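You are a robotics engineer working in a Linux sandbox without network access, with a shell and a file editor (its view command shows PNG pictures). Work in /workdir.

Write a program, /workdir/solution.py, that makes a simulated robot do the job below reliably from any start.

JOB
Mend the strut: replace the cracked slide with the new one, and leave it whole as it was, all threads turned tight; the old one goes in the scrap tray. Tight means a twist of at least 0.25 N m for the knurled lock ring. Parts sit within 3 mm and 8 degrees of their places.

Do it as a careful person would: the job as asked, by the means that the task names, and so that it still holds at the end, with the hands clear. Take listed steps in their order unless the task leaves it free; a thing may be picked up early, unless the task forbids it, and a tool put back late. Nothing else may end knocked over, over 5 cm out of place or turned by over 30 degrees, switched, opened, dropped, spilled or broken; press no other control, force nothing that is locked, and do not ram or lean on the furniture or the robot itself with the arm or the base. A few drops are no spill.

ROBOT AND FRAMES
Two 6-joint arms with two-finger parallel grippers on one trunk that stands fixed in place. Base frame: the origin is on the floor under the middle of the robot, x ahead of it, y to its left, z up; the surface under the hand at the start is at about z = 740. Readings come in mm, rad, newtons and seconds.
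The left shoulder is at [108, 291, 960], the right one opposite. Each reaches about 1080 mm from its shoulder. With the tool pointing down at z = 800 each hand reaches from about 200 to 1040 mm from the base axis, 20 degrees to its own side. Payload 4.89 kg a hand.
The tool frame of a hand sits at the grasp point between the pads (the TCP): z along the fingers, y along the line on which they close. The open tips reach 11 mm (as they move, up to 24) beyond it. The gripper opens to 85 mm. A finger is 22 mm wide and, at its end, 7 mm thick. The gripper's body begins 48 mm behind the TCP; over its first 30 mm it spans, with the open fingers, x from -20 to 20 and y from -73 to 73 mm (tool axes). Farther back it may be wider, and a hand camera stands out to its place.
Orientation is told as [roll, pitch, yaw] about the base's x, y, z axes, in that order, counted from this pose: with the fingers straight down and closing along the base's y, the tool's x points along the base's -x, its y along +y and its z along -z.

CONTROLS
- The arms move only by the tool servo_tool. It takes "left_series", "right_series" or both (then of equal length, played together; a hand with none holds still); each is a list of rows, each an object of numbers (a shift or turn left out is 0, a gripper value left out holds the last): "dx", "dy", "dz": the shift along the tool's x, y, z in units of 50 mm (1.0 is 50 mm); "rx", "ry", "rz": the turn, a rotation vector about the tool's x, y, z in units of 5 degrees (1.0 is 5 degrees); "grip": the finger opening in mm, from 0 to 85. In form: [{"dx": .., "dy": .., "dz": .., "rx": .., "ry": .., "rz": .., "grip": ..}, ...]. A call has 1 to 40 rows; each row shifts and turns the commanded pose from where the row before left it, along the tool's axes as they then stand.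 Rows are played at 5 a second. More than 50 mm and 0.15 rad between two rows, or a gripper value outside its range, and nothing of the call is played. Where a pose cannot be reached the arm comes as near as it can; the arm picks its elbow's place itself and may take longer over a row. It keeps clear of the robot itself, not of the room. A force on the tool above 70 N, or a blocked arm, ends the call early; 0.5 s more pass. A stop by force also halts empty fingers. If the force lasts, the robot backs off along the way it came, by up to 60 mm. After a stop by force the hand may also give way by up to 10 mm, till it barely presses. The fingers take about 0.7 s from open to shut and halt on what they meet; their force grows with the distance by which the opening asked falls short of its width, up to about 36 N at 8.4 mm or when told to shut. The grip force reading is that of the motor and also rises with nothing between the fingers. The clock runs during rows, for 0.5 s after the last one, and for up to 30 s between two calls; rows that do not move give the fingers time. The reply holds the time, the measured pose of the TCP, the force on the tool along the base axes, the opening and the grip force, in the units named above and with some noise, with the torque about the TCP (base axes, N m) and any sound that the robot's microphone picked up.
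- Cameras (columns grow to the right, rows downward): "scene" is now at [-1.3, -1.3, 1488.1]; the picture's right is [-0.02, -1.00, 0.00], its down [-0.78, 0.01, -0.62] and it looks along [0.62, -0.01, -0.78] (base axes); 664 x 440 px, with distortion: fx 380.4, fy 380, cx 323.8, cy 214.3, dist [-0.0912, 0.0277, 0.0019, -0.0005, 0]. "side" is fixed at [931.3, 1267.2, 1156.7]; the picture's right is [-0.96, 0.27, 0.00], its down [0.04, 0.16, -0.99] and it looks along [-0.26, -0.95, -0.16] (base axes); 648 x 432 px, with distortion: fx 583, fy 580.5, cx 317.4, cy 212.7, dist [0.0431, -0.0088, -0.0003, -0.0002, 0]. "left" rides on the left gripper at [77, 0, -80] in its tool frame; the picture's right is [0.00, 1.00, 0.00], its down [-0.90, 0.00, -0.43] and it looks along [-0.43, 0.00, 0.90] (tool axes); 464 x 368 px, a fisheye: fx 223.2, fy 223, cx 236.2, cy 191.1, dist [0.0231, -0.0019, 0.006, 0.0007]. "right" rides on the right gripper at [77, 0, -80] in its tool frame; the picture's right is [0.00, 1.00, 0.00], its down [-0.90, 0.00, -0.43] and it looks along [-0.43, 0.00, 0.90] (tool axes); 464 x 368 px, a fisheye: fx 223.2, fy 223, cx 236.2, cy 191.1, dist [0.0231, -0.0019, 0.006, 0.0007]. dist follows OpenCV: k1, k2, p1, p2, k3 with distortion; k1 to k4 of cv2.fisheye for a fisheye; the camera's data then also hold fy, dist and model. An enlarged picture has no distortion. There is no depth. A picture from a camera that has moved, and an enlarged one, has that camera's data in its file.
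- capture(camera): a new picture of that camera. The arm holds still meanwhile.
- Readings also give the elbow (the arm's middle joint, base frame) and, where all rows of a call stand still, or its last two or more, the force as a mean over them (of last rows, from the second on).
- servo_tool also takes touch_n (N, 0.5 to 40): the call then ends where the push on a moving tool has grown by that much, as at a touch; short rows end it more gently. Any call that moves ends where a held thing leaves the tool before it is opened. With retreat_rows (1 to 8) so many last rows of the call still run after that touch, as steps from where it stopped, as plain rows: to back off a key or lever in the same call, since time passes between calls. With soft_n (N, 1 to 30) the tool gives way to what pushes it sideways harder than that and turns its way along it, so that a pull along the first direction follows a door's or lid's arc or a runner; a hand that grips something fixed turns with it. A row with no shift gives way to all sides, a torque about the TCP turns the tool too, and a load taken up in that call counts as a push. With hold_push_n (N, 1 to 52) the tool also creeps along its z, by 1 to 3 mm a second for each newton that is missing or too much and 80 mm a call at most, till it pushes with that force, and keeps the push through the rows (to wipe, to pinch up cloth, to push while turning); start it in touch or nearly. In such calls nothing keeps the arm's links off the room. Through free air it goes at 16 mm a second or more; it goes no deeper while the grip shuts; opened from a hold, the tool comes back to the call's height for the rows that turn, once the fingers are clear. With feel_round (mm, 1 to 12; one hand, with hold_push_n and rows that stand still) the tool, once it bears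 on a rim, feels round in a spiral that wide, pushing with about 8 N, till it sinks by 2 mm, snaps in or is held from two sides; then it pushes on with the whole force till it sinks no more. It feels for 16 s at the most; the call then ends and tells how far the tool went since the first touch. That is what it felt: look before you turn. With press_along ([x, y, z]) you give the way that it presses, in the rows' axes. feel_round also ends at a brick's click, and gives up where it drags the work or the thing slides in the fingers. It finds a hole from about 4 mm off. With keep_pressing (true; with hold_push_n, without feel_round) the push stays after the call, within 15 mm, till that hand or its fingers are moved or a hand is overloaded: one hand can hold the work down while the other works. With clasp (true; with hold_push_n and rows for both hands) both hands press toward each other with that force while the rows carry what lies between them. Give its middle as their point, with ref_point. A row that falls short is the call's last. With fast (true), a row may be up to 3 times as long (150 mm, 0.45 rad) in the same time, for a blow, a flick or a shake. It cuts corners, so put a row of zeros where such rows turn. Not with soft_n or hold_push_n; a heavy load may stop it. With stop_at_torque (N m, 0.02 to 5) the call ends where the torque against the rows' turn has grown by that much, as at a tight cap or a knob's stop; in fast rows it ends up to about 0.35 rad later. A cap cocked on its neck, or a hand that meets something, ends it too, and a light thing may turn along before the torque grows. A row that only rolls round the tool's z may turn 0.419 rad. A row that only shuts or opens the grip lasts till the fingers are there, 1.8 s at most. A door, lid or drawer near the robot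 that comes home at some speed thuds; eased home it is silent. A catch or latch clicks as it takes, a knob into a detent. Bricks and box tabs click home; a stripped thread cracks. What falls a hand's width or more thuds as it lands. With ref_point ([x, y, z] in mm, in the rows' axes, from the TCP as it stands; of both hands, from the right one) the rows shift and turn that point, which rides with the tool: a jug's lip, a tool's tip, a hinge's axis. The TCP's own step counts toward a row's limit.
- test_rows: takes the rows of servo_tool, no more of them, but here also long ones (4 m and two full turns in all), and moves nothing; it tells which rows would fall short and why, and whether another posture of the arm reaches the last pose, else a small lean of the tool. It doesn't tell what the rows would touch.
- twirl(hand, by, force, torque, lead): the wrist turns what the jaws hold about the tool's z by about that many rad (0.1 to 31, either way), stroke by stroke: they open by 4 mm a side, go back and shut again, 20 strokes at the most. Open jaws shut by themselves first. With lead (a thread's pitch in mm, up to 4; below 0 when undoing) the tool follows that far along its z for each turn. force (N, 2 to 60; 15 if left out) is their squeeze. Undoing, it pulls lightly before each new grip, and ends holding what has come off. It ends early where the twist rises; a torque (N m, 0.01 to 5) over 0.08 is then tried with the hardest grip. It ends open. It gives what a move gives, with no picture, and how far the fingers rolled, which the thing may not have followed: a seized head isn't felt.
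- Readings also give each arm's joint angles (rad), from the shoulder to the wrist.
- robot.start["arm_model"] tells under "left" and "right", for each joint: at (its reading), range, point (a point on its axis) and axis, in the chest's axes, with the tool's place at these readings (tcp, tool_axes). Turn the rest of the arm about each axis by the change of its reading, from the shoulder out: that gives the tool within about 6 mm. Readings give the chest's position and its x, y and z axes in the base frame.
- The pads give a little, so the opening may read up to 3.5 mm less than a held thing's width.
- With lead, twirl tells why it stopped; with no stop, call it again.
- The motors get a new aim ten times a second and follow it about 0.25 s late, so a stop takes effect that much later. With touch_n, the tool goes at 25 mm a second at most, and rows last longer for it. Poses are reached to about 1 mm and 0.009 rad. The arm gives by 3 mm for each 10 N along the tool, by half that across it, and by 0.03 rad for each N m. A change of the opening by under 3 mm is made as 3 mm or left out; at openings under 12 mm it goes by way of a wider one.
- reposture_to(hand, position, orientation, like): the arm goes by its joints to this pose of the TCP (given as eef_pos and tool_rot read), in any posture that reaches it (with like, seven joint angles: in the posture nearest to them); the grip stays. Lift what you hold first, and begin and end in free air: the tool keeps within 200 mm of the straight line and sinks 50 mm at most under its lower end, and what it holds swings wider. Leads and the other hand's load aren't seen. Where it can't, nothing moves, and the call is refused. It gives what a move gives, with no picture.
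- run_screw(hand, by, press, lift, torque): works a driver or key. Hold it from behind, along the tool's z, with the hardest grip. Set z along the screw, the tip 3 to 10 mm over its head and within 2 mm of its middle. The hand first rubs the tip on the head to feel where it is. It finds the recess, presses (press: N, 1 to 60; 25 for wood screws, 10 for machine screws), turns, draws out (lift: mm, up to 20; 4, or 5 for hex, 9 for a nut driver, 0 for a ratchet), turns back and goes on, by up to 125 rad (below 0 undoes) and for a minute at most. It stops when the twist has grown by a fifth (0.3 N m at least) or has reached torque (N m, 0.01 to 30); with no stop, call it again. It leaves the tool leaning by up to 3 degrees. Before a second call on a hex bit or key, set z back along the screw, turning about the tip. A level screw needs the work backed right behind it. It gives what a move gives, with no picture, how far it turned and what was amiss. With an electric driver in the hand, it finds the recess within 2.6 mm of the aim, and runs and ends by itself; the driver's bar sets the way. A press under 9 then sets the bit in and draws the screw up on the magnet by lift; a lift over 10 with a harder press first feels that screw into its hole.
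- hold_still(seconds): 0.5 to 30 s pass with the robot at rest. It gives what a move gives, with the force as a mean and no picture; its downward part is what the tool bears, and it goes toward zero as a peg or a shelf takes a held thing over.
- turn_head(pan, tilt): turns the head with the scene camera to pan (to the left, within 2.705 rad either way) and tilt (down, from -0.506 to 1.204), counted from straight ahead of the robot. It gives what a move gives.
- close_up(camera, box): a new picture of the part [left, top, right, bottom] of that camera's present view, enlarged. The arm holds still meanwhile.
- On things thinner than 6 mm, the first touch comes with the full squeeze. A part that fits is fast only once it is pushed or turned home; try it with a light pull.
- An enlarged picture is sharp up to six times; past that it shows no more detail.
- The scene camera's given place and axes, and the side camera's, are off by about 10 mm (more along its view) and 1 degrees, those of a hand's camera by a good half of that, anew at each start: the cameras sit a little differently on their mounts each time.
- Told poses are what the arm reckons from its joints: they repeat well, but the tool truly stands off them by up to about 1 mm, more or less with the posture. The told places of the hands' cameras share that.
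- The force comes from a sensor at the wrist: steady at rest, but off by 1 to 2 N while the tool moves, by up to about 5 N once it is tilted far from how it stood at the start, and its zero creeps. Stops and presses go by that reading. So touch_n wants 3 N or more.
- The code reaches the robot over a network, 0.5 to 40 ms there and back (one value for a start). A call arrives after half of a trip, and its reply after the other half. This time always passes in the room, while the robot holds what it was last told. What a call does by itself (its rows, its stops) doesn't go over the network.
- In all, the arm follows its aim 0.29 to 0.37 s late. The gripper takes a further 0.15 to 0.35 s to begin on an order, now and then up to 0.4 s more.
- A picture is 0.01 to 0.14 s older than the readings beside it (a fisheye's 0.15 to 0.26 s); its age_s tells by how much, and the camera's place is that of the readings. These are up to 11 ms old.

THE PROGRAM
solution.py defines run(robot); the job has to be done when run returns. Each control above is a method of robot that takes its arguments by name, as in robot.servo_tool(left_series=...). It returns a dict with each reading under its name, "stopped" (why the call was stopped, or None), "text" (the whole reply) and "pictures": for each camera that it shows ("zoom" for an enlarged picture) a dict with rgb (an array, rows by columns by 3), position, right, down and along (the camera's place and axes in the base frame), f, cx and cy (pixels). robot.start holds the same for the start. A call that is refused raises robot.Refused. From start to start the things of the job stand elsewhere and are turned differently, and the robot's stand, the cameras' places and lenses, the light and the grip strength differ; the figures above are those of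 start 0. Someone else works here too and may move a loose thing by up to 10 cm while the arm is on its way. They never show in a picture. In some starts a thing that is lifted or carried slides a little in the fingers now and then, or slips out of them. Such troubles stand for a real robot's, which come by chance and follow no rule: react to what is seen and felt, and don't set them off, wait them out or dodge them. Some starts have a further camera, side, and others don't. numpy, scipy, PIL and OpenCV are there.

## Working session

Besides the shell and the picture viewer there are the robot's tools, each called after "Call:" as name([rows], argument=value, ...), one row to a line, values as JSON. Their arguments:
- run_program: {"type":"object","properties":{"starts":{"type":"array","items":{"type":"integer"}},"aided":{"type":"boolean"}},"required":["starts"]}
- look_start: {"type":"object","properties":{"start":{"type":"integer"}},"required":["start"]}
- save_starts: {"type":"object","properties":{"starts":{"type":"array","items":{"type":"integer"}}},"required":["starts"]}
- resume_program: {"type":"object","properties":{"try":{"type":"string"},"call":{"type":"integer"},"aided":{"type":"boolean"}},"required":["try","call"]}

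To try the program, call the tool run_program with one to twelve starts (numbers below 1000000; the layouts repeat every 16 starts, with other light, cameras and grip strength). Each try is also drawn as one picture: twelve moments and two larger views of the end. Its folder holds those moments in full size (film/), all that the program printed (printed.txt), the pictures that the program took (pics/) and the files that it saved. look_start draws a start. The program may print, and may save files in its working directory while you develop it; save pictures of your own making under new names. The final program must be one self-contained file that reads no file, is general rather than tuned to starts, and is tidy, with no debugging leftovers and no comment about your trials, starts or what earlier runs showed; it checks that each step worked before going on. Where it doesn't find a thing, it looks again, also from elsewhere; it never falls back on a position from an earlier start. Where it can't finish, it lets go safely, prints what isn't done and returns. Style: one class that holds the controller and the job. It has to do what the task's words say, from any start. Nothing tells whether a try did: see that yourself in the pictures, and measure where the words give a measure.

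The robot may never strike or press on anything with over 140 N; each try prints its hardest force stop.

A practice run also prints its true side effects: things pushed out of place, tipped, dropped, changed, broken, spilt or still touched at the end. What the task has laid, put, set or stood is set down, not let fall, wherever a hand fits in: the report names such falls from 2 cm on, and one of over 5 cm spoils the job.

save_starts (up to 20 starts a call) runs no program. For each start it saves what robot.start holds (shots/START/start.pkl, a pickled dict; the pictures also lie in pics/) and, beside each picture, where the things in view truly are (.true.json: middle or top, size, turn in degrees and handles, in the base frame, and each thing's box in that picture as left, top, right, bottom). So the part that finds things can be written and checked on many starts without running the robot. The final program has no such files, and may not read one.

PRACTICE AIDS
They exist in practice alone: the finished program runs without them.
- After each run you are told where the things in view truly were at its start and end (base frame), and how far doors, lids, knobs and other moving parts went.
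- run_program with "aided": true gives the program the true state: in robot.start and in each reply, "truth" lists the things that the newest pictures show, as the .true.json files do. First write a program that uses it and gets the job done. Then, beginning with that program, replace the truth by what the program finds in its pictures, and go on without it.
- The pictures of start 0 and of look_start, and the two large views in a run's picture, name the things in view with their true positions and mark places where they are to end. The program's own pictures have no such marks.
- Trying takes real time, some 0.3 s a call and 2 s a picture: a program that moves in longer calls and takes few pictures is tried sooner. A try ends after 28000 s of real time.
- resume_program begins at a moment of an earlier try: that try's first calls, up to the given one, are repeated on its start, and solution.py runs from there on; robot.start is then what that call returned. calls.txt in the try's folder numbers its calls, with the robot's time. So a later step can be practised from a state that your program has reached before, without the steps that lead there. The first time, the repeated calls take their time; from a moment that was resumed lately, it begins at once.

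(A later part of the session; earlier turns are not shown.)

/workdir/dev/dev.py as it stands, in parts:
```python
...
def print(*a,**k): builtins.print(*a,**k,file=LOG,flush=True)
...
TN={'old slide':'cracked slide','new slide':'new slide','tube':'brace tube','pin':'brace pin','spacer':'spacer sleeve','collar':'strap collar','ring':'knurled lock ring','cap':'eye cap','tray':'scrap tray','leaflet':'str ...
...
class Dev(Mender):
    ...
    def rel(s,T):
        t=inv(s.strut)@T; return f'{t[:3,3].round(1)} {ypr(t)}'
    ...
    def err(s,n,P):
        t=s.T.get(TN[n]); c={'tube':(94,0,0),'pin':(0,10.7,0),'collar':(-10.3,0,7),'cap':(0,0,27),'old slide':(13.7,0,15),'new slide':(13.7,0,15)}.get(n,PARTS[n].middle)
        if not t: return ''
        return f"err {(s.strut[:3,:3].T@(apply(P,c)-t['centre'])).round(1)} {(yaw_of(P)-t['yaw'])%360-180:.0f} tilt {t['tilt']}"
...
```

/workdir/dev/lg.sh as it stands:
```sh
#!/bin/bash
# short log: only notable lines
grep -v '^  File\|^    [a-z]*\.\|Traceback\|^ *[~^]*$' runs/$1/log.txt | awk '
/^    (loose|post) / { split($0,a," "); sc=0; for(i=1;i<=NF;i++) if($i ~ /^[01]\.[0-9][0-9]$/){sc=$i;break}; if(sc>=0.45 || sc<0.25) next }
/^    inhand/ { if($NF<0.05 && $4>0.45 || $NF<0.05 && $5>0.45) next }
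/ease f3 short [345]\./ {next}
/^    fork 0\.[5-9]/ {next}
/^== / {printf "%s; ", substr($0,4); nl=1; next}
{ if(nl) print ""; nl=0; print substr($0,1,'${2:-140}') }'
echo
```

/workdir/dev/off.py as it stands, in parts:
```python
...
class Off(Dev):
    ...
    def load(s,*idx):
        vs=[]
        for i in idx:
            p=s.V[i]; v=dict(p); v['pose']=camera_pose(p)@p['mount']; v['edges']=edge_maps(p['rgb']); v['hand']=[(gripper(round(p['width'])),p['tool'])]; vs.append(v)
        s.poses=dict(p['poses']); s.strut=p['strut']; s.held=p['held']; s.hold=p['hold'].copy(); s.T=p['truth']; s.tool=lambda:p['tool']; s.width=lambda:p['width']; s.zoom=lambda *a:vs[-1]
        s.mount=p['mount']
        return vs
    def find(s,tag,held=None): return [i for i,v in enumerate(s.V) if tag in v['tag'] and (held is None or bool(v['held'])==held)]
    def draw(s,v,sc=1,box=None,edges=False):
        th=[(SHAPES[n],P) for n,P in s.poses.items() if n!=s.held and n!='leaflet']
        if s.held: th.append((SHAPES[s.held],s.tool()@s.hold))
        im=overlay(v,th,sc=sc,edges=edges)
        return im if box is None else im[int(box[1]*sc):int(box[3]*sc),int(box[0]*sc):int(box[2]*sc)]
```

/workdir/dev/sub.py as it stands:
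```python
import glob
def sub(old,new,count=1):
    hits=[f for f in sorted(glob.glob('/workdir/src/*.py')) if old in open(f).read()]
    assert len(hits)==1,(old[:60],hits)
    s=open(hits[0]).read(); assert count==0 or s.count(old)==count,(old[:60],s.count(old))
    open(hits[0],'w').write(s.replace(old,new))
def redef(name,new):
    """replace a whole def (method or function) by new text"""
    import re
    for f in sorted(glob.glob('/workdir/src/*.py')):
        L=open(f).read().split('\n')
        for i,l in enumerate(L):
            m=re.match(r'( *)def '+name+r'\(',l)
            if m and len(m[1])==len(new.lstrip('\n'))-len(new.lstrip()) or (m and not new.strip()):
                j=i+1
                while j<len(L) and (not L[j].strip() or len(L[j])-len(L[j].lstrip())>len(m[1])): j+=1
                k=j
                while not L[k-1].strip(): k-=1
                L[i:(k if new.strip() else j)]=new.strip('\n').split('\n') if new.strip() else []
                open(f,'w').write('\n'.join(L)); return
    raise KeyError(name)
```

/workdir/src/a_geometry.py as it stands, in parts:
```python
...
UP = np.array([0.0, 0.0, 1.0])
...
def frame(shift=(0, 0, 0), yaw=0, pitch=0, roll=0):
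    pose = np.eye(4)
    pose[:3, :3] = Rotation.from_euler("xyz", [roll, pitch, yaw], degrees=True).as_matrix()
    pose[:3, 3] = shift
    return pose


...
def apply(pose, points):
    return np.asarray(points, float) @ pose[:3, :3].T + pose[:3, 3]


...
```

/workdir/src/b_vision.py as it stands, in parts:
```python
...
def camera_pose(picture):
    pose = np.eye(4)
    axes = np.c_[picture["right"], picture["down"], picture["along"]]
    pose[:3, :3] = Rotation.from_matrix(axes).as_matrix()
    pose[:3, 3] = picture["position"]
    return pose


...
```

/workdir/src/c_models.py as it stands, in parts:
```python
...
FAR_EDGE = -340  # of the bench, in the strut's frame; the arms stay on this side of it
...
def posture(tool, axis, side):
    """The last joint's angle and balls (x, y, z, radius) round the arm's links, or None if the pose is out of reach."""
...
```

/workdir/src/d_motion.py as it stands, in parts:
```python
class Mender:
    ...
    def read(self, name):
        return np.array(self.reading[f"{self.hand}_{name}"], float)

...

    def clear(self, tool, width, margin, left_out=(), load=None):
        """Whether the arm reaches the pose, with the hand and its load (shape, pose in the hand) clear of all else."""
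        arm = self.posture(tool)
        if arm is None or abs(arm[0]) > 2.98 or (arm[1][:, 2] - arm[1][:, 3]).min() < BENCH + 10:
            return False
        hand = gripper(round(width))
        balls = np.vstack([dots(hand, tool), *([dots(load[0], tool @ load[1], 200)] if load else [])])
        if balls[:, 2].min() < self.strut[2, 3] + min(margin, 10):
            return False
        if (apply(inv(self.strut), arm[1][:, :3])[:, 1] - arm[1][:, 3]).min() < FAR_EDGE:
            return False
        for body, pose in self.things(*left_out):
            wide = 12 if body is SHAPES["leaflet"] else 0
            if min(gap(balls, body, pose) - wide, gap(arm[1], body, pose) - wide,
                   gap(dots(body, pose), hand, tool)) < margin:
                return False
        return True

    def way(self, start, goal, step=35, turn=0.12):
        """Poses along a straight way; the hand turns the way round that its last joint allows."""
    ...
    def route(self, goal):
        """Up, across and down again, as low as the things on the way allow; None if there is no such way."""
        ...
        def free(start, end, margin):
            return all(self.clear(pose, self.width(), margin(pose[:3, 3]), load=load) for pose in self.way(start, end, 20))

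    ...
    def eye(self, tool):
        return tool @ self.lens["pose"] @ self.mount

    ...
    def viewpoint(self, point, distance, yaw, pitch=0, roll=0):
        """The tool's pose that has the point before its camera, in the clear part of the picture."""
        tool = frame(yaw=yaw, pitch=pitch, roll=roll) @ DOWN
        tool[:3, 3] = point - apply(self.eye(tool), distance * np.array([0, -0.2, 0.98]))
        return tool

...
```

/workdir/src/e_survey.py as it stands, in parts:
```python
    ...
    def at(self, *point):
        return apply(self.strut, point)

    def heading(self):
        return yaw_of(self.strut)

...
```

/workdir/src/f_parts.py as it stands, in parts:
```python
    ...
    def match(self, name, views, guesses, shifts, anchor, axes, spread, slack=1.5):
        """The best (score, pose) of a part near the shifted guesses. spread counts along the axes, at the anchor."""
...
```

```bash
cd /workdir; cat runs/026_start1/log.txt | tail; dev/lg.sh 026_start5; dev/lg.sh 026_start6 170 | head -70
```

```text
    try: f()
         ~^^
  File "solution.py", line 1564, in work
    self.survey()
    ~~~~~~~~~~~^^
  File "solution.py", line 881, in survey
    raise RuntimeError("the arm can't get over the strut")
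RuntimeError: the arm can't get over the strut

cpu 1.0740634439999999 t 4.5
61s remove cap; 
81.6   play None: p [ -0.1   0.4 179.5] [-0.1  0.  -0.1] F [ 1.   0.7 -0. ] Mz 0.0 w 30.4 heard: pop
99s remove ring; 
159.8   ease f11 short 9.4: p [ -0.    0.9 148.3] [62.8  0.1 -0.1] F [ 0.3  4.5 -0.6] Mz 0.02 w 36.0 
194s remove collar; 230s remove spacer; 
    inhand spacer kept 0.59 [-0.6 -0.6 -0.4 -0.   0.  -0. ] slid 0.65 [ 0.3 -1.  -1.5  0.   0.6 -0. ] d 0.06
263s remove pin; 292s remove tube; 
319.6   ease f3 short 6.2: p [97.3 92.7 30.9] [-0.8 16.9 -1.4] F [ 0.5 -0.4 -0.5] Mz -0.04 w 22.0 
323s scrap old slide; 370s install new slide; 
    inhand new slide kept 0.79 [ 0.5 -0.8  0.1 -0.1  0.1  0.3] slid 0.83 [ 0.5 -1.   0.3 -0.2  0.5  0.6] d 0.05
435.0   ease f3 short 9.6: p [39.4 -0.3 87.7] [-0.1 25.  -0. ] F [ 0.6  0.4 -0.3] Mz -0.02 w 19.2 
438.6   ease f5 short 4.5: p [39.5 -0.1 82.6] [-0.1 25.1 -0. ] F [1.2 0.4 0.8] Mz 0.0 w 19.2 
444s install tube; 
tube: the tube has moved
450.3   RECOVER held None: p [96.5 92.2 88.9] [-0.1 15.9  0. ] F [ 0.1 -0.7  0.3] Mz -0.02 w 36.4 
456s install tube; 
485.0   ease f3 short 6.0: p [95.1  5.  84.9] [ -4.5  14.9 -16.9] F [-0.3  1.3 -0.6] Mz 0.03 w 22.0 
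492s install pin; 
516.3   ease f7 short 22.3: p [30.1 53.7 89. ] [-89.5 -14.9  -0.4] F [-0.5  0.5 -0.5] Mz 0.04 w 14.7 
520.6   ease f10 short 7.8: p [30.3 39.1 89.4] [-89.7 -14.8  -0.6] F [-1.3  1.   1.6] Mz 0.02 w 14.7 
528s install spacer; 566s install collar; 
    inhand collar kept 0.53 [ 0.7 -0.8  0.   0.  -0.1 -0.1] slid 0.65 [ 1.3 -0.9 -0.2  0.  -3.5 -0.1] d 0.13
599.8   ease f3 short 7.6: p [  2.1   0.6 132.9] [-0.1  3.7 -0.1] F [-3.4 -1.  -0.5] Mz 0.01 w 30.4 
602.6   ease f5 short 5.6: p [  2.1   0.4 130.9] [-0.1  3.5 -0.1] F [-3.5 -0.1  1. ] Mz 0.01 w 30.4 
608s install ring; 
721.6   play stopped in row 10 (left hand): the torque grew by the amount: p [ -0.1   0.4 147.2] [4.2 0.  0.1] F [ 0.1 -0.3  0.3] Mz -0.15 w
    twists [0.   0.15 0.27 0.4 ]
737s install cap; 
788.4   play None: p [  0.4  -1.1 218. ] [ 0.  -0.2 -0.4] F [-1.3  0.1 29.1] Mz 0.0 w 0.0 heard: snap
791.5   play fell short: p [  0.   -0.8 250.1] [ 0.   0.2 -0.1] F [-0.  -0.4 -1.1] Mz 0.02 w 0.0 
cpu 42.199929627 t 821.6

    loose new slide 0.25 [273.9 181.2  18.9] [-2.5  5.5 92.7] err [ 0.3 -5.4  2.3] 0 tilt 0
60s remove cap; 
81.1   play None: p [ -0.8   0.1 179.1] [-0.7  0.1 -0.2] F [ 0.4  0.1 -1. ] Mz -0.01 w 30.4 heard: pop
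98s remove ring; 
158.0   ease f11 short 9.6: p [ -1.    0.3 148.2] [78.3  0.2  0.1] F [-3.8 -0.7 -0.8] Mz -0.02 w 36.0 
193s remove collar; 228s remove spacer; 260s remove pin; 289s remove tube; 319s scrap old slide; 364s install new slide; 
    inhand new slide kept 0.80 [ 0.7  0.   0.1  0.   0.1 -0.2] slid 0.86 [ 0.7  0.1  0.4  0.   0.7 -0.4] d 0.06
399.3   ease f3 short 7.7: p [40.1 -0.5 86. ] [-0.2 25.3 -0.3] F [-4.8  2.5  0.9] Mz 0.03 w 19.2 
402.4   ease f5 short 5.0: p [40.1 -0.3 83.2] [-0.2 24.9 -0.2] F [-4.   1.9  0.9] Mz 0.0 w 19.2 
408s install tube; 
tube: the tube has moved
414.0   RECOVER held None: p [96.4 92.7 88.4] [ 0.2 15.9 -0.2] F [-0.7  0.3  0.4] Mz 0.02 w 36.4 
419s install tube; 
    inhand tube kept 0.72 [ 0.2  0.1  0.1 -0.1 -0.8  0. ] slid 0.81 [-0.2  0.2  2.3 -0.8 -0.8 -0.2] d 0.09
444.6   ease f6 short 8.1: p [ 97.6   4.1 100.7] [ -3.3  15.8 -13.4] F [-0.4  1.6 -1.9] Mz 0.12 w 22.0 
    inhand tube kept 0.63 [-1.2 -0.1 -0.6 -1.2  2.1 -0.4] slid 0.73 [-0.6 -0.1 -1.1 -0.7  4.6 -0.3] d 0.10
459.2   ease f6 short 8.9: p [ 95.1   4.3 100.8] [ -2.5  11.2 -14.2] F [-0.3  2.7 -1.4] Mz 0.24 w 22.0 
    inhand tube kept 0.69 [-0.6  0.1 -0.4 -0.7  2.2 -0.3] slid 0.78 [ 0.2  0.  -0.9 -0.3  4.6 -0.2] d 0.09
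469.6   ease f3 short 1.6: p [ 95.1   4.6 103.5] [ -1.9   6.5 -14.4] F [ 0.4  0.7 -2. ] Mz -0.03 w 22.0 
473.4   ease f6 short 9.2: p [ 93.9   4.1 100.3] [ -1.4   6.7 -14. ] F [ 0.4  2.4 -1.9] Mz 0.2 w 22.0 
    inhand tube kept 0.75 [-1.1 -0.1 -0.5 -0.5  2.8 -0. ] slid 0.82 [-0.3 -0.2 -1.3 -0.1  4.5  0.1] d 0.07
tube: the tube has slid too far in the fingers
476.8   RECOVER held tube: p [ 94.    2.4 119.1] [ -2.3   6.3 -14.3] F [ 0.3  0.7 -2.3] Mz -0.02 w 22.0 
488.2   ease f3 short 2.3: p [92.7 95.7 27.6] [ -0.7   2.6 -14.5] F [ 1.5  0.6 -0.7] Mz -0.06 w 21.6 
492s install tube; 
tube: the tube has moved
496.2   RECOVER held None: p [96.7 92.3 88.3] [ 0.1 15.9 -0. ] F [-1.2  1.2  0.1] Mz 0.04 w 35.6 
502s install tube; 
    inhand tube kept 0.74 [ 0.9  0.3  0.2  2.3 -0.4  0.7] slid 0.79 [0.6 0.3 2.2 1.3 0.4 0.5] d 0.05
    fork 0.3 [-0.8 -0.4 53.9] [-1.   0.2  0.1]
526.1   ease f3 short 1.5: p [98.2 11.3 98.4] [-12.9   9.3 -55.9] F [ 2.   2.7 -1.4] Mz -0.13 w 21.6 
532.6   ease f3 short 1.5: p [96.1 13.2 77.5] [-12.    8.1 -55.6] F [ 2.7  2.1 -0.4] Mz -0.23 w 21.6 
    loose tube 0.34 [ 31.9 -16.1  68.7] [ 3.   0.4 -0.2] err [ 1.4 -9.2 -8.9] 1 tilt 56
    loose tube 0.34 [ 31.8 -16.2  68.8] [ 3.2  0.5 -0.3] err [ 1.3 -9.  -8.9] 1 tilt 56
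tube: the tube does not sit right
539.3   RECOVER held None: p [ 96.7 -21.  203. ] [-12.    8.4 -55.6] F [ 2.3  1.8 -0.6] Mz -0.24 w 36.0 
544s install tube; 
    loose tube 0.38 [31.5 -2.6 68.3] [ 0.1  0.6 -0.4] err [ 1.1 -0.6 -9.5] -2 tilt 56
    loose tube 0.38 [31.4 -2.8 70. ] [2.3 1.  0.1] err [ 0.9  2.8 -8.6] 0 tilt 56
tube: the tube has moved
550.4   RECOVER held None: p [ 98.  -12.2 143.6] [ 3.2 15.5 -0.4] F [-1.9  0.9  0.2] Mz 0.02 w 36.0 
556s install tube; 
    loose tube 0.42 [31.8 -4.7 66.7] [ 1.  -0.2 -0.2] err [ 1.3 -1.3 -9.9] -1 tilt 56
    loose tube 0.43 [31.8 -4.6 66.4] [ 0.9 -0.6  0.1] err [ 1.4 -1.3 -9.5] -1 tilt 56
    inhand tube kept 0.30 [ -0.5  -0.5  -0.1 -17.9   0.   -4.9] slid 0.57 [  5.   -0.4 -13.6 -17.1   0.7  -4.6] d 0.27
    fork 0.38 [ 0.3 -0.1 53.9] [-0.3  0.2  0.1]
    fork 0.3 [ 0.2  0.5 53.8] [0.2 0.2 0.1]
598.3   ease f3 short 2.0: p [98.   1.2 90.2] [ -4.6  14.2 -17.5] F [ 0.2  0.8 -1.3] Mz 0.02 w 21.6 
    fork 0.39 [ 0.   0.6 53.9] [0.2 0.2 0.1]
608.4   ease f3 short 1.6: p [98.1  0.5 89.9] [ -4.2  14.  -17.3] F [ 0.4  1.  -1.4] Mz 0.0 w 21.6 
612.2   ease f6 short 8.7: p [97.   0.7 86.2] [ -4.1  14.  -17.3] F [-0.2  2.8 -2. ] Mz 0.23 w 21.6 
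    fork 0.29 [ 0.1  0.7 53.9] [-0.6  0.2  0.1]
622.6   ease f3 short 1.8: p [98.2  0.4 90.1] [ -5.3  14.  -17.9] F [ 0.2  1.1 -1.3] Mz 0.02 w 21.6 
626.1   ease f6 short 9.1: p [97.1  1.4 86.6] [ -4.5  13.9 -17.9] F [-0.1  2.9 -1.3] Mz 0.21 w 21.6 
    fork 0.34 [ 0.4  0.7 53.8] [0.2 0.2 0.1]
640.1   ease f6 short 9.9: p [97.5  0.1 87.4] [ -5.   13.9 -17.7] F [-0.1  2.3 -1.2] Mz 0.16 w 21.6 
tube: the tube does not go into the fork
642.0   RECOVER held tube: p [ 98.7  -0.8 105.3] [ -5.   14.4 -17.6] F [-0.1  0.9 -2.4] Mz 0.01 w 21.6 
652.9   ease f3 short 2.1: p [97.3 91.8 28.2] [ -3.8  15.9 -11.7] F [-0.9  0.6  0.5] Mz 0.05 w 21.6 
656s install tube; 
tube: the tube has moved
660.8   RECOVER held None: p [96.6 92.1 87.9] [ 0.1 16.2  0. ] F [-1.4  0.6  0. ] Mz 0.03 w 35.6 
666s install tube; 
    inhand tube kept 0.74 [ 0.6 -0.1  0.2 -0.7 -1.  -0. ] slid 0.82 [ 0.2 -0.   3.4 -2.3 -0.6 -0.5] d 0.08
    fork 0.41 [-0.6  1.3 53.7] [-0.3  0.2  0.1]
693.2   ease f6 short 10.3: p [96.7 14.6 98.8] [-11.4  10.7 -47.4] F [ 1.6  1.9 -2. ] Mz -0.13 w 22.0 
    inhand tube kept 0.68 [-0.6 -0.1 -0.6 -2.9  2.9 -0.9] slid 0.77 [-0.6 -0.1  0.2 -2.2  6.5 -0.6] d 0.09
    fork 0.32 [-0.   1.  53.7] [-0.2  0.2  0.1]
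    fork 0.14 [ 0.5 -0.1 53.8] [-0.4  0.2  0.1]
    fork 0.1 [ 0.5 -0.2 53.9] [-0.1  0.2  0.1]
```

```bash
cd /workdir && cat > dev/t16.py <<'E'
exec(open('dev/off.py').read())
V=pickle.load(open('runs/026_start1/views.pkl','rb')); p=V[0]
class S(Mender):
    def __init__(s): 
        s.reading={'chest position':[0,0,960]}; s.hand='right'; s.held=None; s.mount=np.eye(4); s.aim=p['tool']; s.strut=p['strut']; s.poses=p['poses']; s.lens=dict(p,pose=inv(p['tool'])@camera_pose(p))
    def width(s): return 85
    def tool(s): return s.aim
m=S(); print(m.strut[:3,3],m.heading(),m.aim[:3,3])
for turn in (90,0,-90,180):
    t=m.viewpoint(m.at(90,0,50),400,m.heading()+turn)
    a=m.posture(t); print(turn,t[:3,3].round(),a and (a[0],(apply(inv(m.strut),a[1][:,:3])[:,1]-a[1][:,3]).min()),m.clear(t,85,1),m.route(t) is not None)
a=m.posture(m.aim); print((apply(inv(m.strut),a[1][:,:3])[:,1]-a[1][:,3]).round())
E
python3 dev/t16.py; sed -n '/remove tube/,/scrap old/p;/== 408s/,/== 492s/p' runs/026_start6/log.txt | cut -c1-150
```

```text
[ 665. -175.  740.] -5.000000000000008 [ 437.6 -401.2 1109.7]
90 [ 753. -202. 1099.] (np.float64(-1.3648293883292957), np.float64(-299.23840226046076)) True False
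0 [ 735. -182. 1099.] (np.float64(0.2384484766182121), np.float64(-294.83116391866105)) True False
-90 [ 756. -163. 1099.] (np.float64(1.8297503172148102), np.float64(-283.6963164788894)) True False
180 [ 774. -184. 1099.] (np.float64(-2.914399702083723), np.float64(-288.5206012694037)) True False
[-314. -321. -329. -336. -343. -351. -358. -365. -373. -380. -387. -394. -419. -382. -345. -308. -271. -271. -278. -285. -293. -293. -293. -293. -293. -276. -274.]
== 289s remove tube
    loose tube 0.71 [30.1  0.3 68.5] [-0.1 -0.1 -0.1] err [ 0.4 -1.5  0.6] -0 tilt 0
    loose tube 0.71 [30.1  0.3 68.5] [-0.1 -0.1 -0.1] err [ 0.4 -1.5  0.6] -0 tilt 0
    inhand tube kept 0.73 [ 0.2 -0.   0.1  0.5 -0.7  0.1] slid 0.76 [-0.4 -0.   2.8  0.2 -1.3  0. ] d 0.03
315.9   ease f3 short 4.2: p [97.4 91.6 29.3] [ 0.1 16.4  0.8] F [-1.   0.6  0.7] Mz 0.02 w 22.0 
== 319s scrap old slide
== 408s install tube
    loose tube 0.58 [30.7 89.7 15.1] [-0.2  1.1 12.7] err [-0.1 -1.4  0.4] -0 tilt 12
tube: the tube has moved
414.0   RECOVER held None: p [96.4 92.7 88.4] [ 0.2 15.9 -0.2] F [-0.7  0.3  0.4] Mz 0.02 w 36.4 
== 419s install tube
    loose tube 0.58 [30.7 89.7 14.7] [-0.2  0.8 12.9] err [-0.1 -1.3  0.5] -0 tilt 12
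    inhand tube kept 0.72 [ 0.2  0.1  0.1 -0.1 -0.8  0. ] slid 0.81 [-0.2  0.2  2.3 -0.8 -0.8 -0.2] d 0.09
    fork 0.61 [ 0.6  0.2 53.8] [-0.1  0.2  0.1]
444.6   ease f6 short 8.1: p [ 97.6   4.1 100.7] [ -3.3  15.8 -13.4] F [-0.4  1.6 -1.9] Mz 0.12 w 22.0 
    inhand tube kept 0.63 [-1.2 -0.1 -0.6 -1.2  2.1 -0.4] slid 0.73 [-0.6 -0.1 -1.1 -0.7  4.6 -0.3] d 0.10
    fork 0.56 [ 0.5  0.3 53.8] [-0.1  0.2  0.1]
459.2   ease f6 short 8.9: p [ 95.1   4.3 100.8] [ -2.5  11.2 -14.2] F [-0.3  2.7 -1.4] Mz 0.24 w 22.0 
    inhand tube kept 0.69 [-0.6  0.1 -0.4 -0.7  2.2 -0.3] slid 0.78 [ 0.2  0.  -0.9 -0.3  4.6 -0.2] d 0.09
    fork 0.58 [ 0.4  0.2 53.8] [0.2 0.2 0.1]
469.6   ease f3 short 1.6: p [ 95.1   4.6 103.5] [ -1.9   6.5 -14.4] F [ 0.4  0.7 -2. ] Mz -0.03 w 22.0 
473.4   ease f6 short 9.2: p [ 93.9   4.1 100.3] [ -1.4   6.7 -14. ] F [ 0.4  2.4 -1.9] Mz 0.2 w 22.0 
    inhand tube kept 0.75 [-1.1 -0.1 -0.5 -0.5  2.8 -0. ] slid 0.82 [-0.3 -0.2 -1.3 -0.1  4.5  0.1] d 0.07
tube: the tube has slid too far in the fingers
476.8   RECOVER held tube: p [ 94.    2.4 119.1] [ -2.3   6.3 -14.3] F [ 0.3  0.7 -2.3] Mz -0.02 w 22.0 
    inhand tube kept 0.78 [ 0.1  0.   0.1 -0.3 -0.2  0. ] slid 0.77 [ 0.1  0.   0.3  0.  -0.1  0. ] d -0.01
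488.2   ease f3 short 2.3: p [92.7 95.7 27.6] [ -0.7   2.6 -14.5] F [ 1.5  0.6 -0.7] Mz -0.06 w 21.6 
== 492s install tube
```

```bash
cd /workdir && cat > /tmp/p.py <<'E'
exec(open('dev/sub.py').read())
sub('''    def clear(self, tool, width, margin, left_out=(), load=None):''','''    def clear(self, tool, width, margin, left_out=(), load=None, edge=FAR_EDGE):''')
sub('''.min() < FAR_EDGE:''','''.min() < edge:''')
sub('''            return all(self.clear(pose, self.width(), margin(pose[:3, 3]), load=load) for pose in self.way(start, end, 20))''','''            return all(self.clear(pose, self.width(), margin(pose[:3, 3]), load=load, edge=-np.inf)
                       for pose in self.way(start, end, 20))''')
E
python3 /tmp/p.py; python3 dev/t16.py | head -5; grep -n "" runs/026_start6/calls.txt | sed -n '/ 43[0-9]\.[0-9] s/,/ 448\.[0-9] s/p' | cut -c1-170 | head -20
cat > dev/t17.py <<'E'
exec(open('dev/off.py').read())
m=Off('026_start6'); I=m.find('install tube',True); print(I)
ims=[]
for i in I[:2]:
    v=m.load(i)[0]; print(i,m.rel(m.tool()@m.hold),m.err('tube',m.tool()@m.hold),m.T[TN['tube']],m.T[TN['new slide']])
    a=cv2.resize(v['rgb'],(660,660)); b=cv2.resize(m.draw(v),(660,660)); ims.append(np.hstack([a,b]))
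cv2.imwrite('/tmp/o.png',np.vstack(ims)[...,::-1])
E
python3 dev/t17.py
```

```text
[ 665. -175.  740.] -5.000000000000008 [ 437.6 -401.2 1109.7]
90 [ 753. -202. 1099.] (np.float64(-1.3648293883292957), np.float64(-299.23840226046076)) True True
0 [ 735. -182. 1099.] (np.float64(0.2384484766182121), np.float64(-294.83116391866105)) True True
-90 [ 756. -163. 1099.] (np.float64(1.8297503172148102), np.float64(-283.6963164788894)) True True
180 [ 774. -184. 1099.] (np.float64(-2.914399702083723), np.float64(-288.5206012694037)) True True
230:230 431.1 s servo_tool
231:231 433.0 s servo_tool
232:232 435.1 s servo_tool
233:233 435.1 s close_up
234:234 437.2 s servo_tool
235:235 440.9 s servo_tool
236:236 442.2 s servo_tool
237:237 443.5 s servo_tool
238:238 444.6 s servo_tool
239:239 446.5 s servo_tool
240:240 448.0 s servo_tool
[47, 48, 49, 50, 51, 56, 63, 64, 65, 66, 67, 68, 69, 74, 75, 76, 77, 78, 79]
47 [ 30.6  -0.8 103.9] [-0.4  0.1  0.4] err [ 0.9 -1.6  0.7] -1 tilt 0 {'name': 'brace tube', 'centre': [778.0, 430.0, 843.0], 'size': [212.0, 28.0, 28.0], 'yaw': -135.0, 'tilt': 0, 'foot_top_z': [828.0, 857.0]} {'name': 'new slide', 'centre': [699.0, 353.0, 807.0], 'size': [61.0, 32.0, 30.0], 'yaw': -135.0, 'tilt': 0, 'foot_top_z': [792.0, 822.0]}
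48 [ 30.8  -0.9 103.7] [-0.2 -0.1  0.2] err [-0.3 -1.5  2. ] 1 tilt 6 {'name': 'brace tube', 'centre': [779.0, 431.0, 842.0], 'size': [212.0, 28.0, 28.0], 'yaw': -136.0, 'tilt': 6, 'foot_top_z': [817.0, 868.0]} {'name': 'new slide', 'centre': [699.0, 352.0, 807.0], 'size': [61.0, 32.0, 30.0], 'yaw': -135.0, 'tilt': 3, 'foot_top_z': [791.0, 824.0]}Traceback (most recent call last):
  File "/workdir/dev/t16.py", line 12, in <module>
    a=m.posture(m.aim); print((apply(inv(m.strut),a[1][:,:3])[:,1]-a[1][:,3]).round())
                        ~~~~~^^^^^^^^^^^^^^^^^^^^^^^^^^^^^^^^^^^^^^^^^^^^^^^^^^^^^^^^^
  File "<string>", line 1605, in print
BrokenPipeError: [Errno 32] Broken pipe
Exception ignored on flushing sys.stdout:
BrokenPipeError: [Errno 32] Broken pipe
```

View /tmp/o.png

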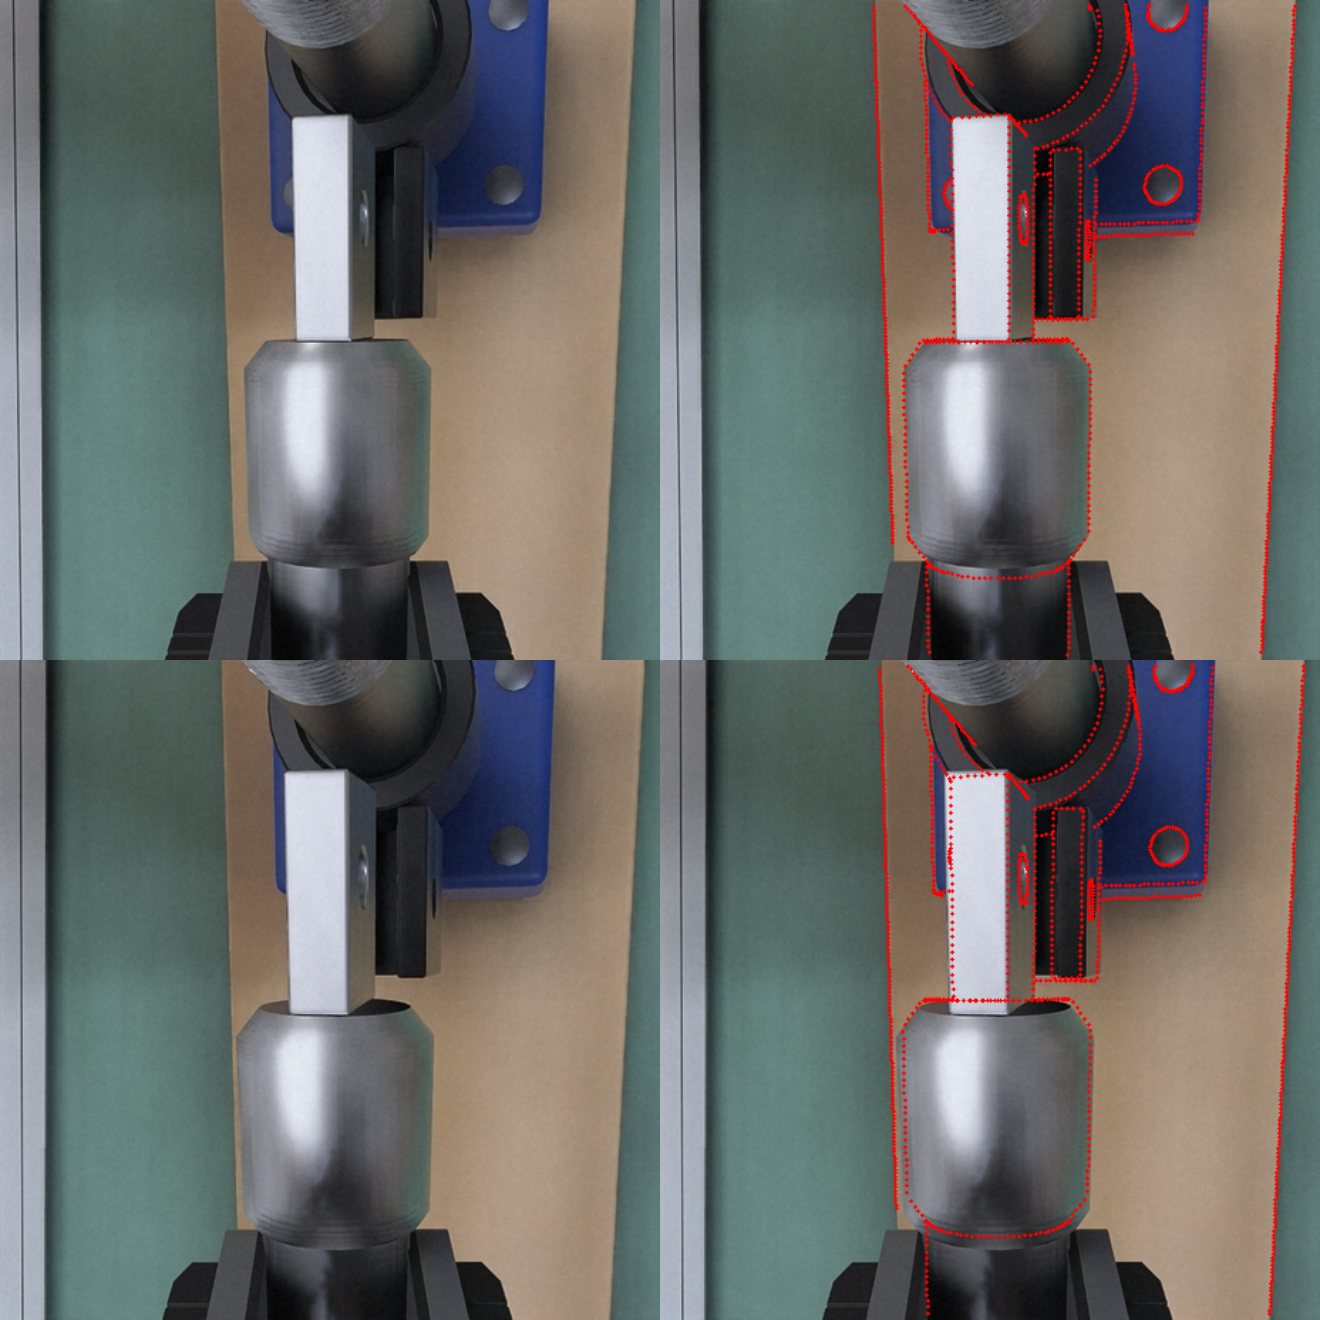

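```bash
cd /workdir && for r in 020_start9 021_start9 022_start9 023_start0 023_start1 023_start2 023_start3 023_start5 023_start6 026_start5 026_start6; do echo $r; awk '/install tube/{f=1} /install pin/{f=0} f' runs/$r/log.txt | grep "loose tube\|inhand\|ease" | cut -c1-105 | head -$([ $r = 026_start6 ] && echo 0 || echo 4); done; grep "loose tube" runs/026_start6/log.txt | cut -c1-110 | sed -n '3,40p' | uniq
```

```text
020_start9
021_start9
    loose tube 0.52 [30.1 94.2 14.5] [0.1 0.7 5. ] err [0.5 0.6 0.4] 0 tilt 4
    inhand tube kept 0.75 [ 0.3  0.5  0.3 -0.9 -1.   0.1] slid 0.78 [ 0.   0.4  1.2 -1.3 -0.4  0.1] moved
426.2   ease f3 short 3.9: p [97.   3.2 86.6] [ -3.2  15.5 -13.1] F [-0.4 -0.   2.2] Mz -0.05 w 22.0 
    loose tube 0.71 [30.7 -0.4 67.6] [ 0.3 -0.8 -0. ] err [-0.4  1.1  1.1] 0 tilt 0
022_start9
023_start0
    loose tube 0.54 [31.7 89.8 14.7] [-0.5  1.  12.8] err [-0.3 -1.   0.2] -1 tilt 12
    inhand tube kept 0.71 [ 0.1 -0.1  0.2  3.4 -0.7  0.7] slid 0.74 [-0.  -0.1  1.4  3.8 -4.3  0.9] moved
470.4   ease f3 short 4.9: p [96.7 -1.2 87.1] [ 0.9 16.   3.5] F [ 0.1  0.7 -0.7] Mz 0.12 w 21.8 
    loose tube 0.71 [30.9  1.2 67.2] [-0.4 -0.9  0.9] err [-0.  -0.2  1. ] -1 tilt 1
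023_start1
023_start2
023_start3
    loose tube 0.58 [30.5 89.8 14. ] [-0.1  0.3 12.3] err [-0.3  0.1  1.4] -0 tilt 12
    inhand tube kept 0.75 [ 0.5 -0.   0.2  3.1 -1.4  0.8] slid 0.75 [ 1.  -0.1 -0.5  2.6 -3.2  0.8] moved
441.3   ease f3 short 3.7: p [97.5 -0.4 87.5] [ 1.1 16.1  3.2] F [ 0.1 -0.7 -0.3] Mz -0.07 w 22.1 
    loose tube 0.72 [30.9  0.  68.1] [ 0.  -0.7  0.3] err [-0.  -0.6  2. ] -0 tilt 0
023_start5
    loose tube 0.56 [90.3 92.5 14.8] [-0.8  0.7  1.2] err [ 0.8 -0.7  0. ] 0 tilt 1
    inhand tube kept 0.78 [ 0.6 -0.7  0.4  4.5 -1.9  0.7] slid 0.79 [ 0.7 -0.7  0.3  4.8 -3.   0.9] moved
646.7   ease f3 short 3.7: p [97.3 -1.1 87.3] [ 1.2 16.4  4.8] F [ 0.4 -0.5  1. ] Mz 0.0 w 22.0 
    loose tube 0.63 [27.3  0.9 70.4] [-0.7  0.5  0.5] err [-2.2 -0.8  0.8] -1 tilt 0
023_start6
    loose tube 0.58 [30.1 89.3 14.8] [ 0.   0.8 12.7] err [ 0.9 -1.6  1.1] -0 tilt 12
    inhand tube kept 0.73 [ 0.6  0.2  0.2  1.2 -0.2  0.4] slid 0.75 [ 0.2  0.1  2.7  1.1 -0.6  0.3] moved
422.9   ease f3 short 5.0: p [96.3  0.1 87.6] [ 0.2 15.1  1.3] F [-1.6  0.4  0.3] Mz 0.0 w 22.0 stops so 
    loose tube 0.71 [30.7 -0.3 68.2] [ 0.2 -0.6  0.3] err [ 1.  -1.9  1.9] -0 tilt 0
026_start5
    loose tube 0.54 [30.5 88.4 12.6] [-0.3 -0.5 16.2] err [ 1.  -0.4  0.2] -0 tilt 16
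    loose tube 0.55 [30.6 88.5 13.7] [-0.5 -0.1 16.2] err [ 1.1 -0.6  0.7] -1 tilt 16
    inhand tube kept 0.70 [-0.1 -0.7  0.1 -0.3 -0.4 -0.1] slid 0.73 [-0.5 -0.9  2.6 -0.4  1.8  0.1] d 0.0
485.0   ease f3 short 6.0: p [95.1  5.  84.9] [ -4.5  14.9 -16.9] F [-0.3  1.3 -0.6] Mz 0.03 w 22.0 
026_start6
    loose tube 0.58 [30.7 89.7 15.1] [-0.2  1.1 12.7] err [-0.1 -1.4  0.4] -0 tilt 12
    loose tube 0.58 [30.7 89.7 14.7] [-0.2  0.8 12.9] err [-0.1 -1.3  0.5] -0 tilt 12
    loose tube 0.66 [30.3 78.5 14.8] [ 0.7  0.7 55.1] err [ 0.9 -1.2  0.8] -0 tilt 53
    loose tube 0.61 [30.3 78.6 14.5] [ 0.7  0.4 54.7] err [ 0.9 -1.1  0.9] -0 tilt 53
    loose tube 0.34 [ 31.9 -16.1  68.7] [ 3.   0.4 -0.2] err [ 1.4 -9.2 -8.9] 1 tilt 56
    loose tube 0.34 [ 31.8 -16.2  68.8] [ 3.2  0.5 -0.3] err [ 1.3 -9.  -8.9] 1 tilt 56
    loose tube 0.38 [31.5 -2.6 68.3] [ 0.1  0.6 -0.4] err [ 1.1 -0.6 -9.5] -2 tilt 56
    loose tube 0.38 [31.4 -2.8 70. ] [2.3 1.  0.1] err [ 0.9  2.8 -8.6] 0 tilt 56
    loose tube 0.42 [31.8 -4.7 66.7] [ 1.  -0.2 -0.2] err [ 1.3 -1.3 -9.9] -1 tilt 56
    loose tube 0.43 [31.8 -4.6 66.4] [ 0.9 -0.6  0.1] err [ 1.4 -1.3 -9.5] -1 tilt 56
    loose tube 0.55 [29.2 91.2 16.3] [-0.7  1.8 45.9] err [ 0.5 -1.4  0.4] 0 tilt 46
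    loose tube 0.54 [29.1 91.4 14.9] [-1.   1.2 44.2] err [ 0.4 -1.7  0.1] -0 tilt 46awk: fatal: cannot open file `runs/020_start9/log.txt' for reading: No such file or directory
```

```bash
cd /workdir && cat > dev/t17.py <<'E'
exec(open('dev/off.py').read())
for run in ('023_start0','023_start3','023_start5','023_start6','026_start5'):
    m=Off(run); I=m.find('install pin',True)
    if not I: continue
    vs=m.load(I[0]); P=m.poses['new slide']; print(run,'strut z %.1f'%m.strut[2,3],m.rel(P),'tube',m.rel(m.poses['tube']))
    for dz in (0,52-apply(inv(m.strut),P[:3,3])[2]):
        for sz in (0.2,2):
            sc,Q=m.match('new slide',vs,[frame(dz*UP)@P],np.zeros((1,3)),(0,0,0),None,[0.3,0.3,sz,0.002,0.002,0.01],1)
            print('   ',round(dz,1),sz,round(sc,2),m.rel(Q))
    if run=='026_start5':
        v=vs[0]; a=cv2.resize(m.draw(v),(660,660)); m.poses['new slide']=frame(dz*UP)@P; b=cv2.resize(m.draw(v),(660,660)); cv2.imwrite('/tmp/o.png',np.hstack([a,b])[...,::-1])
E
python3 dev/t17.py
```

```text
023_start0 strut z 740.1 [ 0.4 -0.1 51.8] [-0.1  0.2  0.1] tube [30.9  1.2 67.2] [-0.4 -0.9  0.9]
    0 0.2 0.76 [ 0.3  0.1 51.6] [0.5 0.2 0.1]
    0 2 0.78 [ 0.3 -0.1 51.3] [0.2 0.2 0.1]
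    0.2 0.2 0.73 [ 0.2  0.2 51.7] [0.7 0.2 0.1]
    0.2 2 0.78 [ 0.3 -0.1 51.3] [0.2 0.2 0.1]
023_start3 strut z 740.7 [ 0.7 -0.  53.3] [0.  0.2 0. ] tube [30.9  0.  68.1] [ 0.  -0.7  0.3]
    0 0.2 0.38 [ 0.6 -0.1 53.3] [0.1 0.2 0. ]
    0 2 0.35 [ 0.6 -0.  53.3] [0.1 0.2 0. ]
    -1.3 0.2 0.61 [ 0.7  0.1 51.8] [0.6 0.2 0. ]
    -1.3 2 0.6 [ 0.7 -0.  51.6] [0.3 0.2 0. ]
023_start5 strut z 739.2 [-0.  -0.2 52.7] [-0.3  0.   0.1] tube [28.9  0.6 70. ] [-0.2  0.4 -0.1]
    0 0.2 0.31 [-0.2 -0.2 52.7] [-0.2  0.   0.1]
    0 2 0.4 [-0.3 -0.2 52.3] [-0.1  0.   0.1]
    -0.7 0.2 0.64 [-0.1  0.  51.8] [0.4 0.1 0.1]
    -0.7 2 0.63 [-0.1 -0.2 51.5] [0.1 0.1 0.1]
023_start6 strut z 740.5 [ 0.  -0.2 52.3] [0.5 0.1 0.1] tube [30.7 -0.3 68.2] [ 0.2 -0.6  0.3]
    0 0.2 0.44 [ 0.1 -0.  52.1] [1.1 0.2 0.1]
    0 2 0.41 [ 0.1 -0.2 51.8] [0.8 0.1 0.1]
    -0.3 0.2 0.41 [ 0.1 -0.1 51.9] [0.9 0.1 0.1]
    -0.3 2 0.41 [ 0.1 -0.2 51.8] [0.8 0.1 0.1]
026_start5 strut z 739.6 [ 0.3 -0.6 52.1] [-1.4  0.1  0.1] tube [30.4 -1.6 67.6] [ 0.4 -1.2 -0. ]
    0 0.2 0.49 [ 0.2 -0.4 51.9] [-0.7  0.2  0.1]
    0 2 0.49 [ 0.2 -0.5 51.7] [-1.   0.1  0.1]
    -0.1 0.2 0.49 [ 0.2 -0.4 51.8] [-0.8  0.1  0.1]
    -0.1 2 0.49 [ 0.2 -0.5 51.7] [-1.   0.1  0.1]
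```

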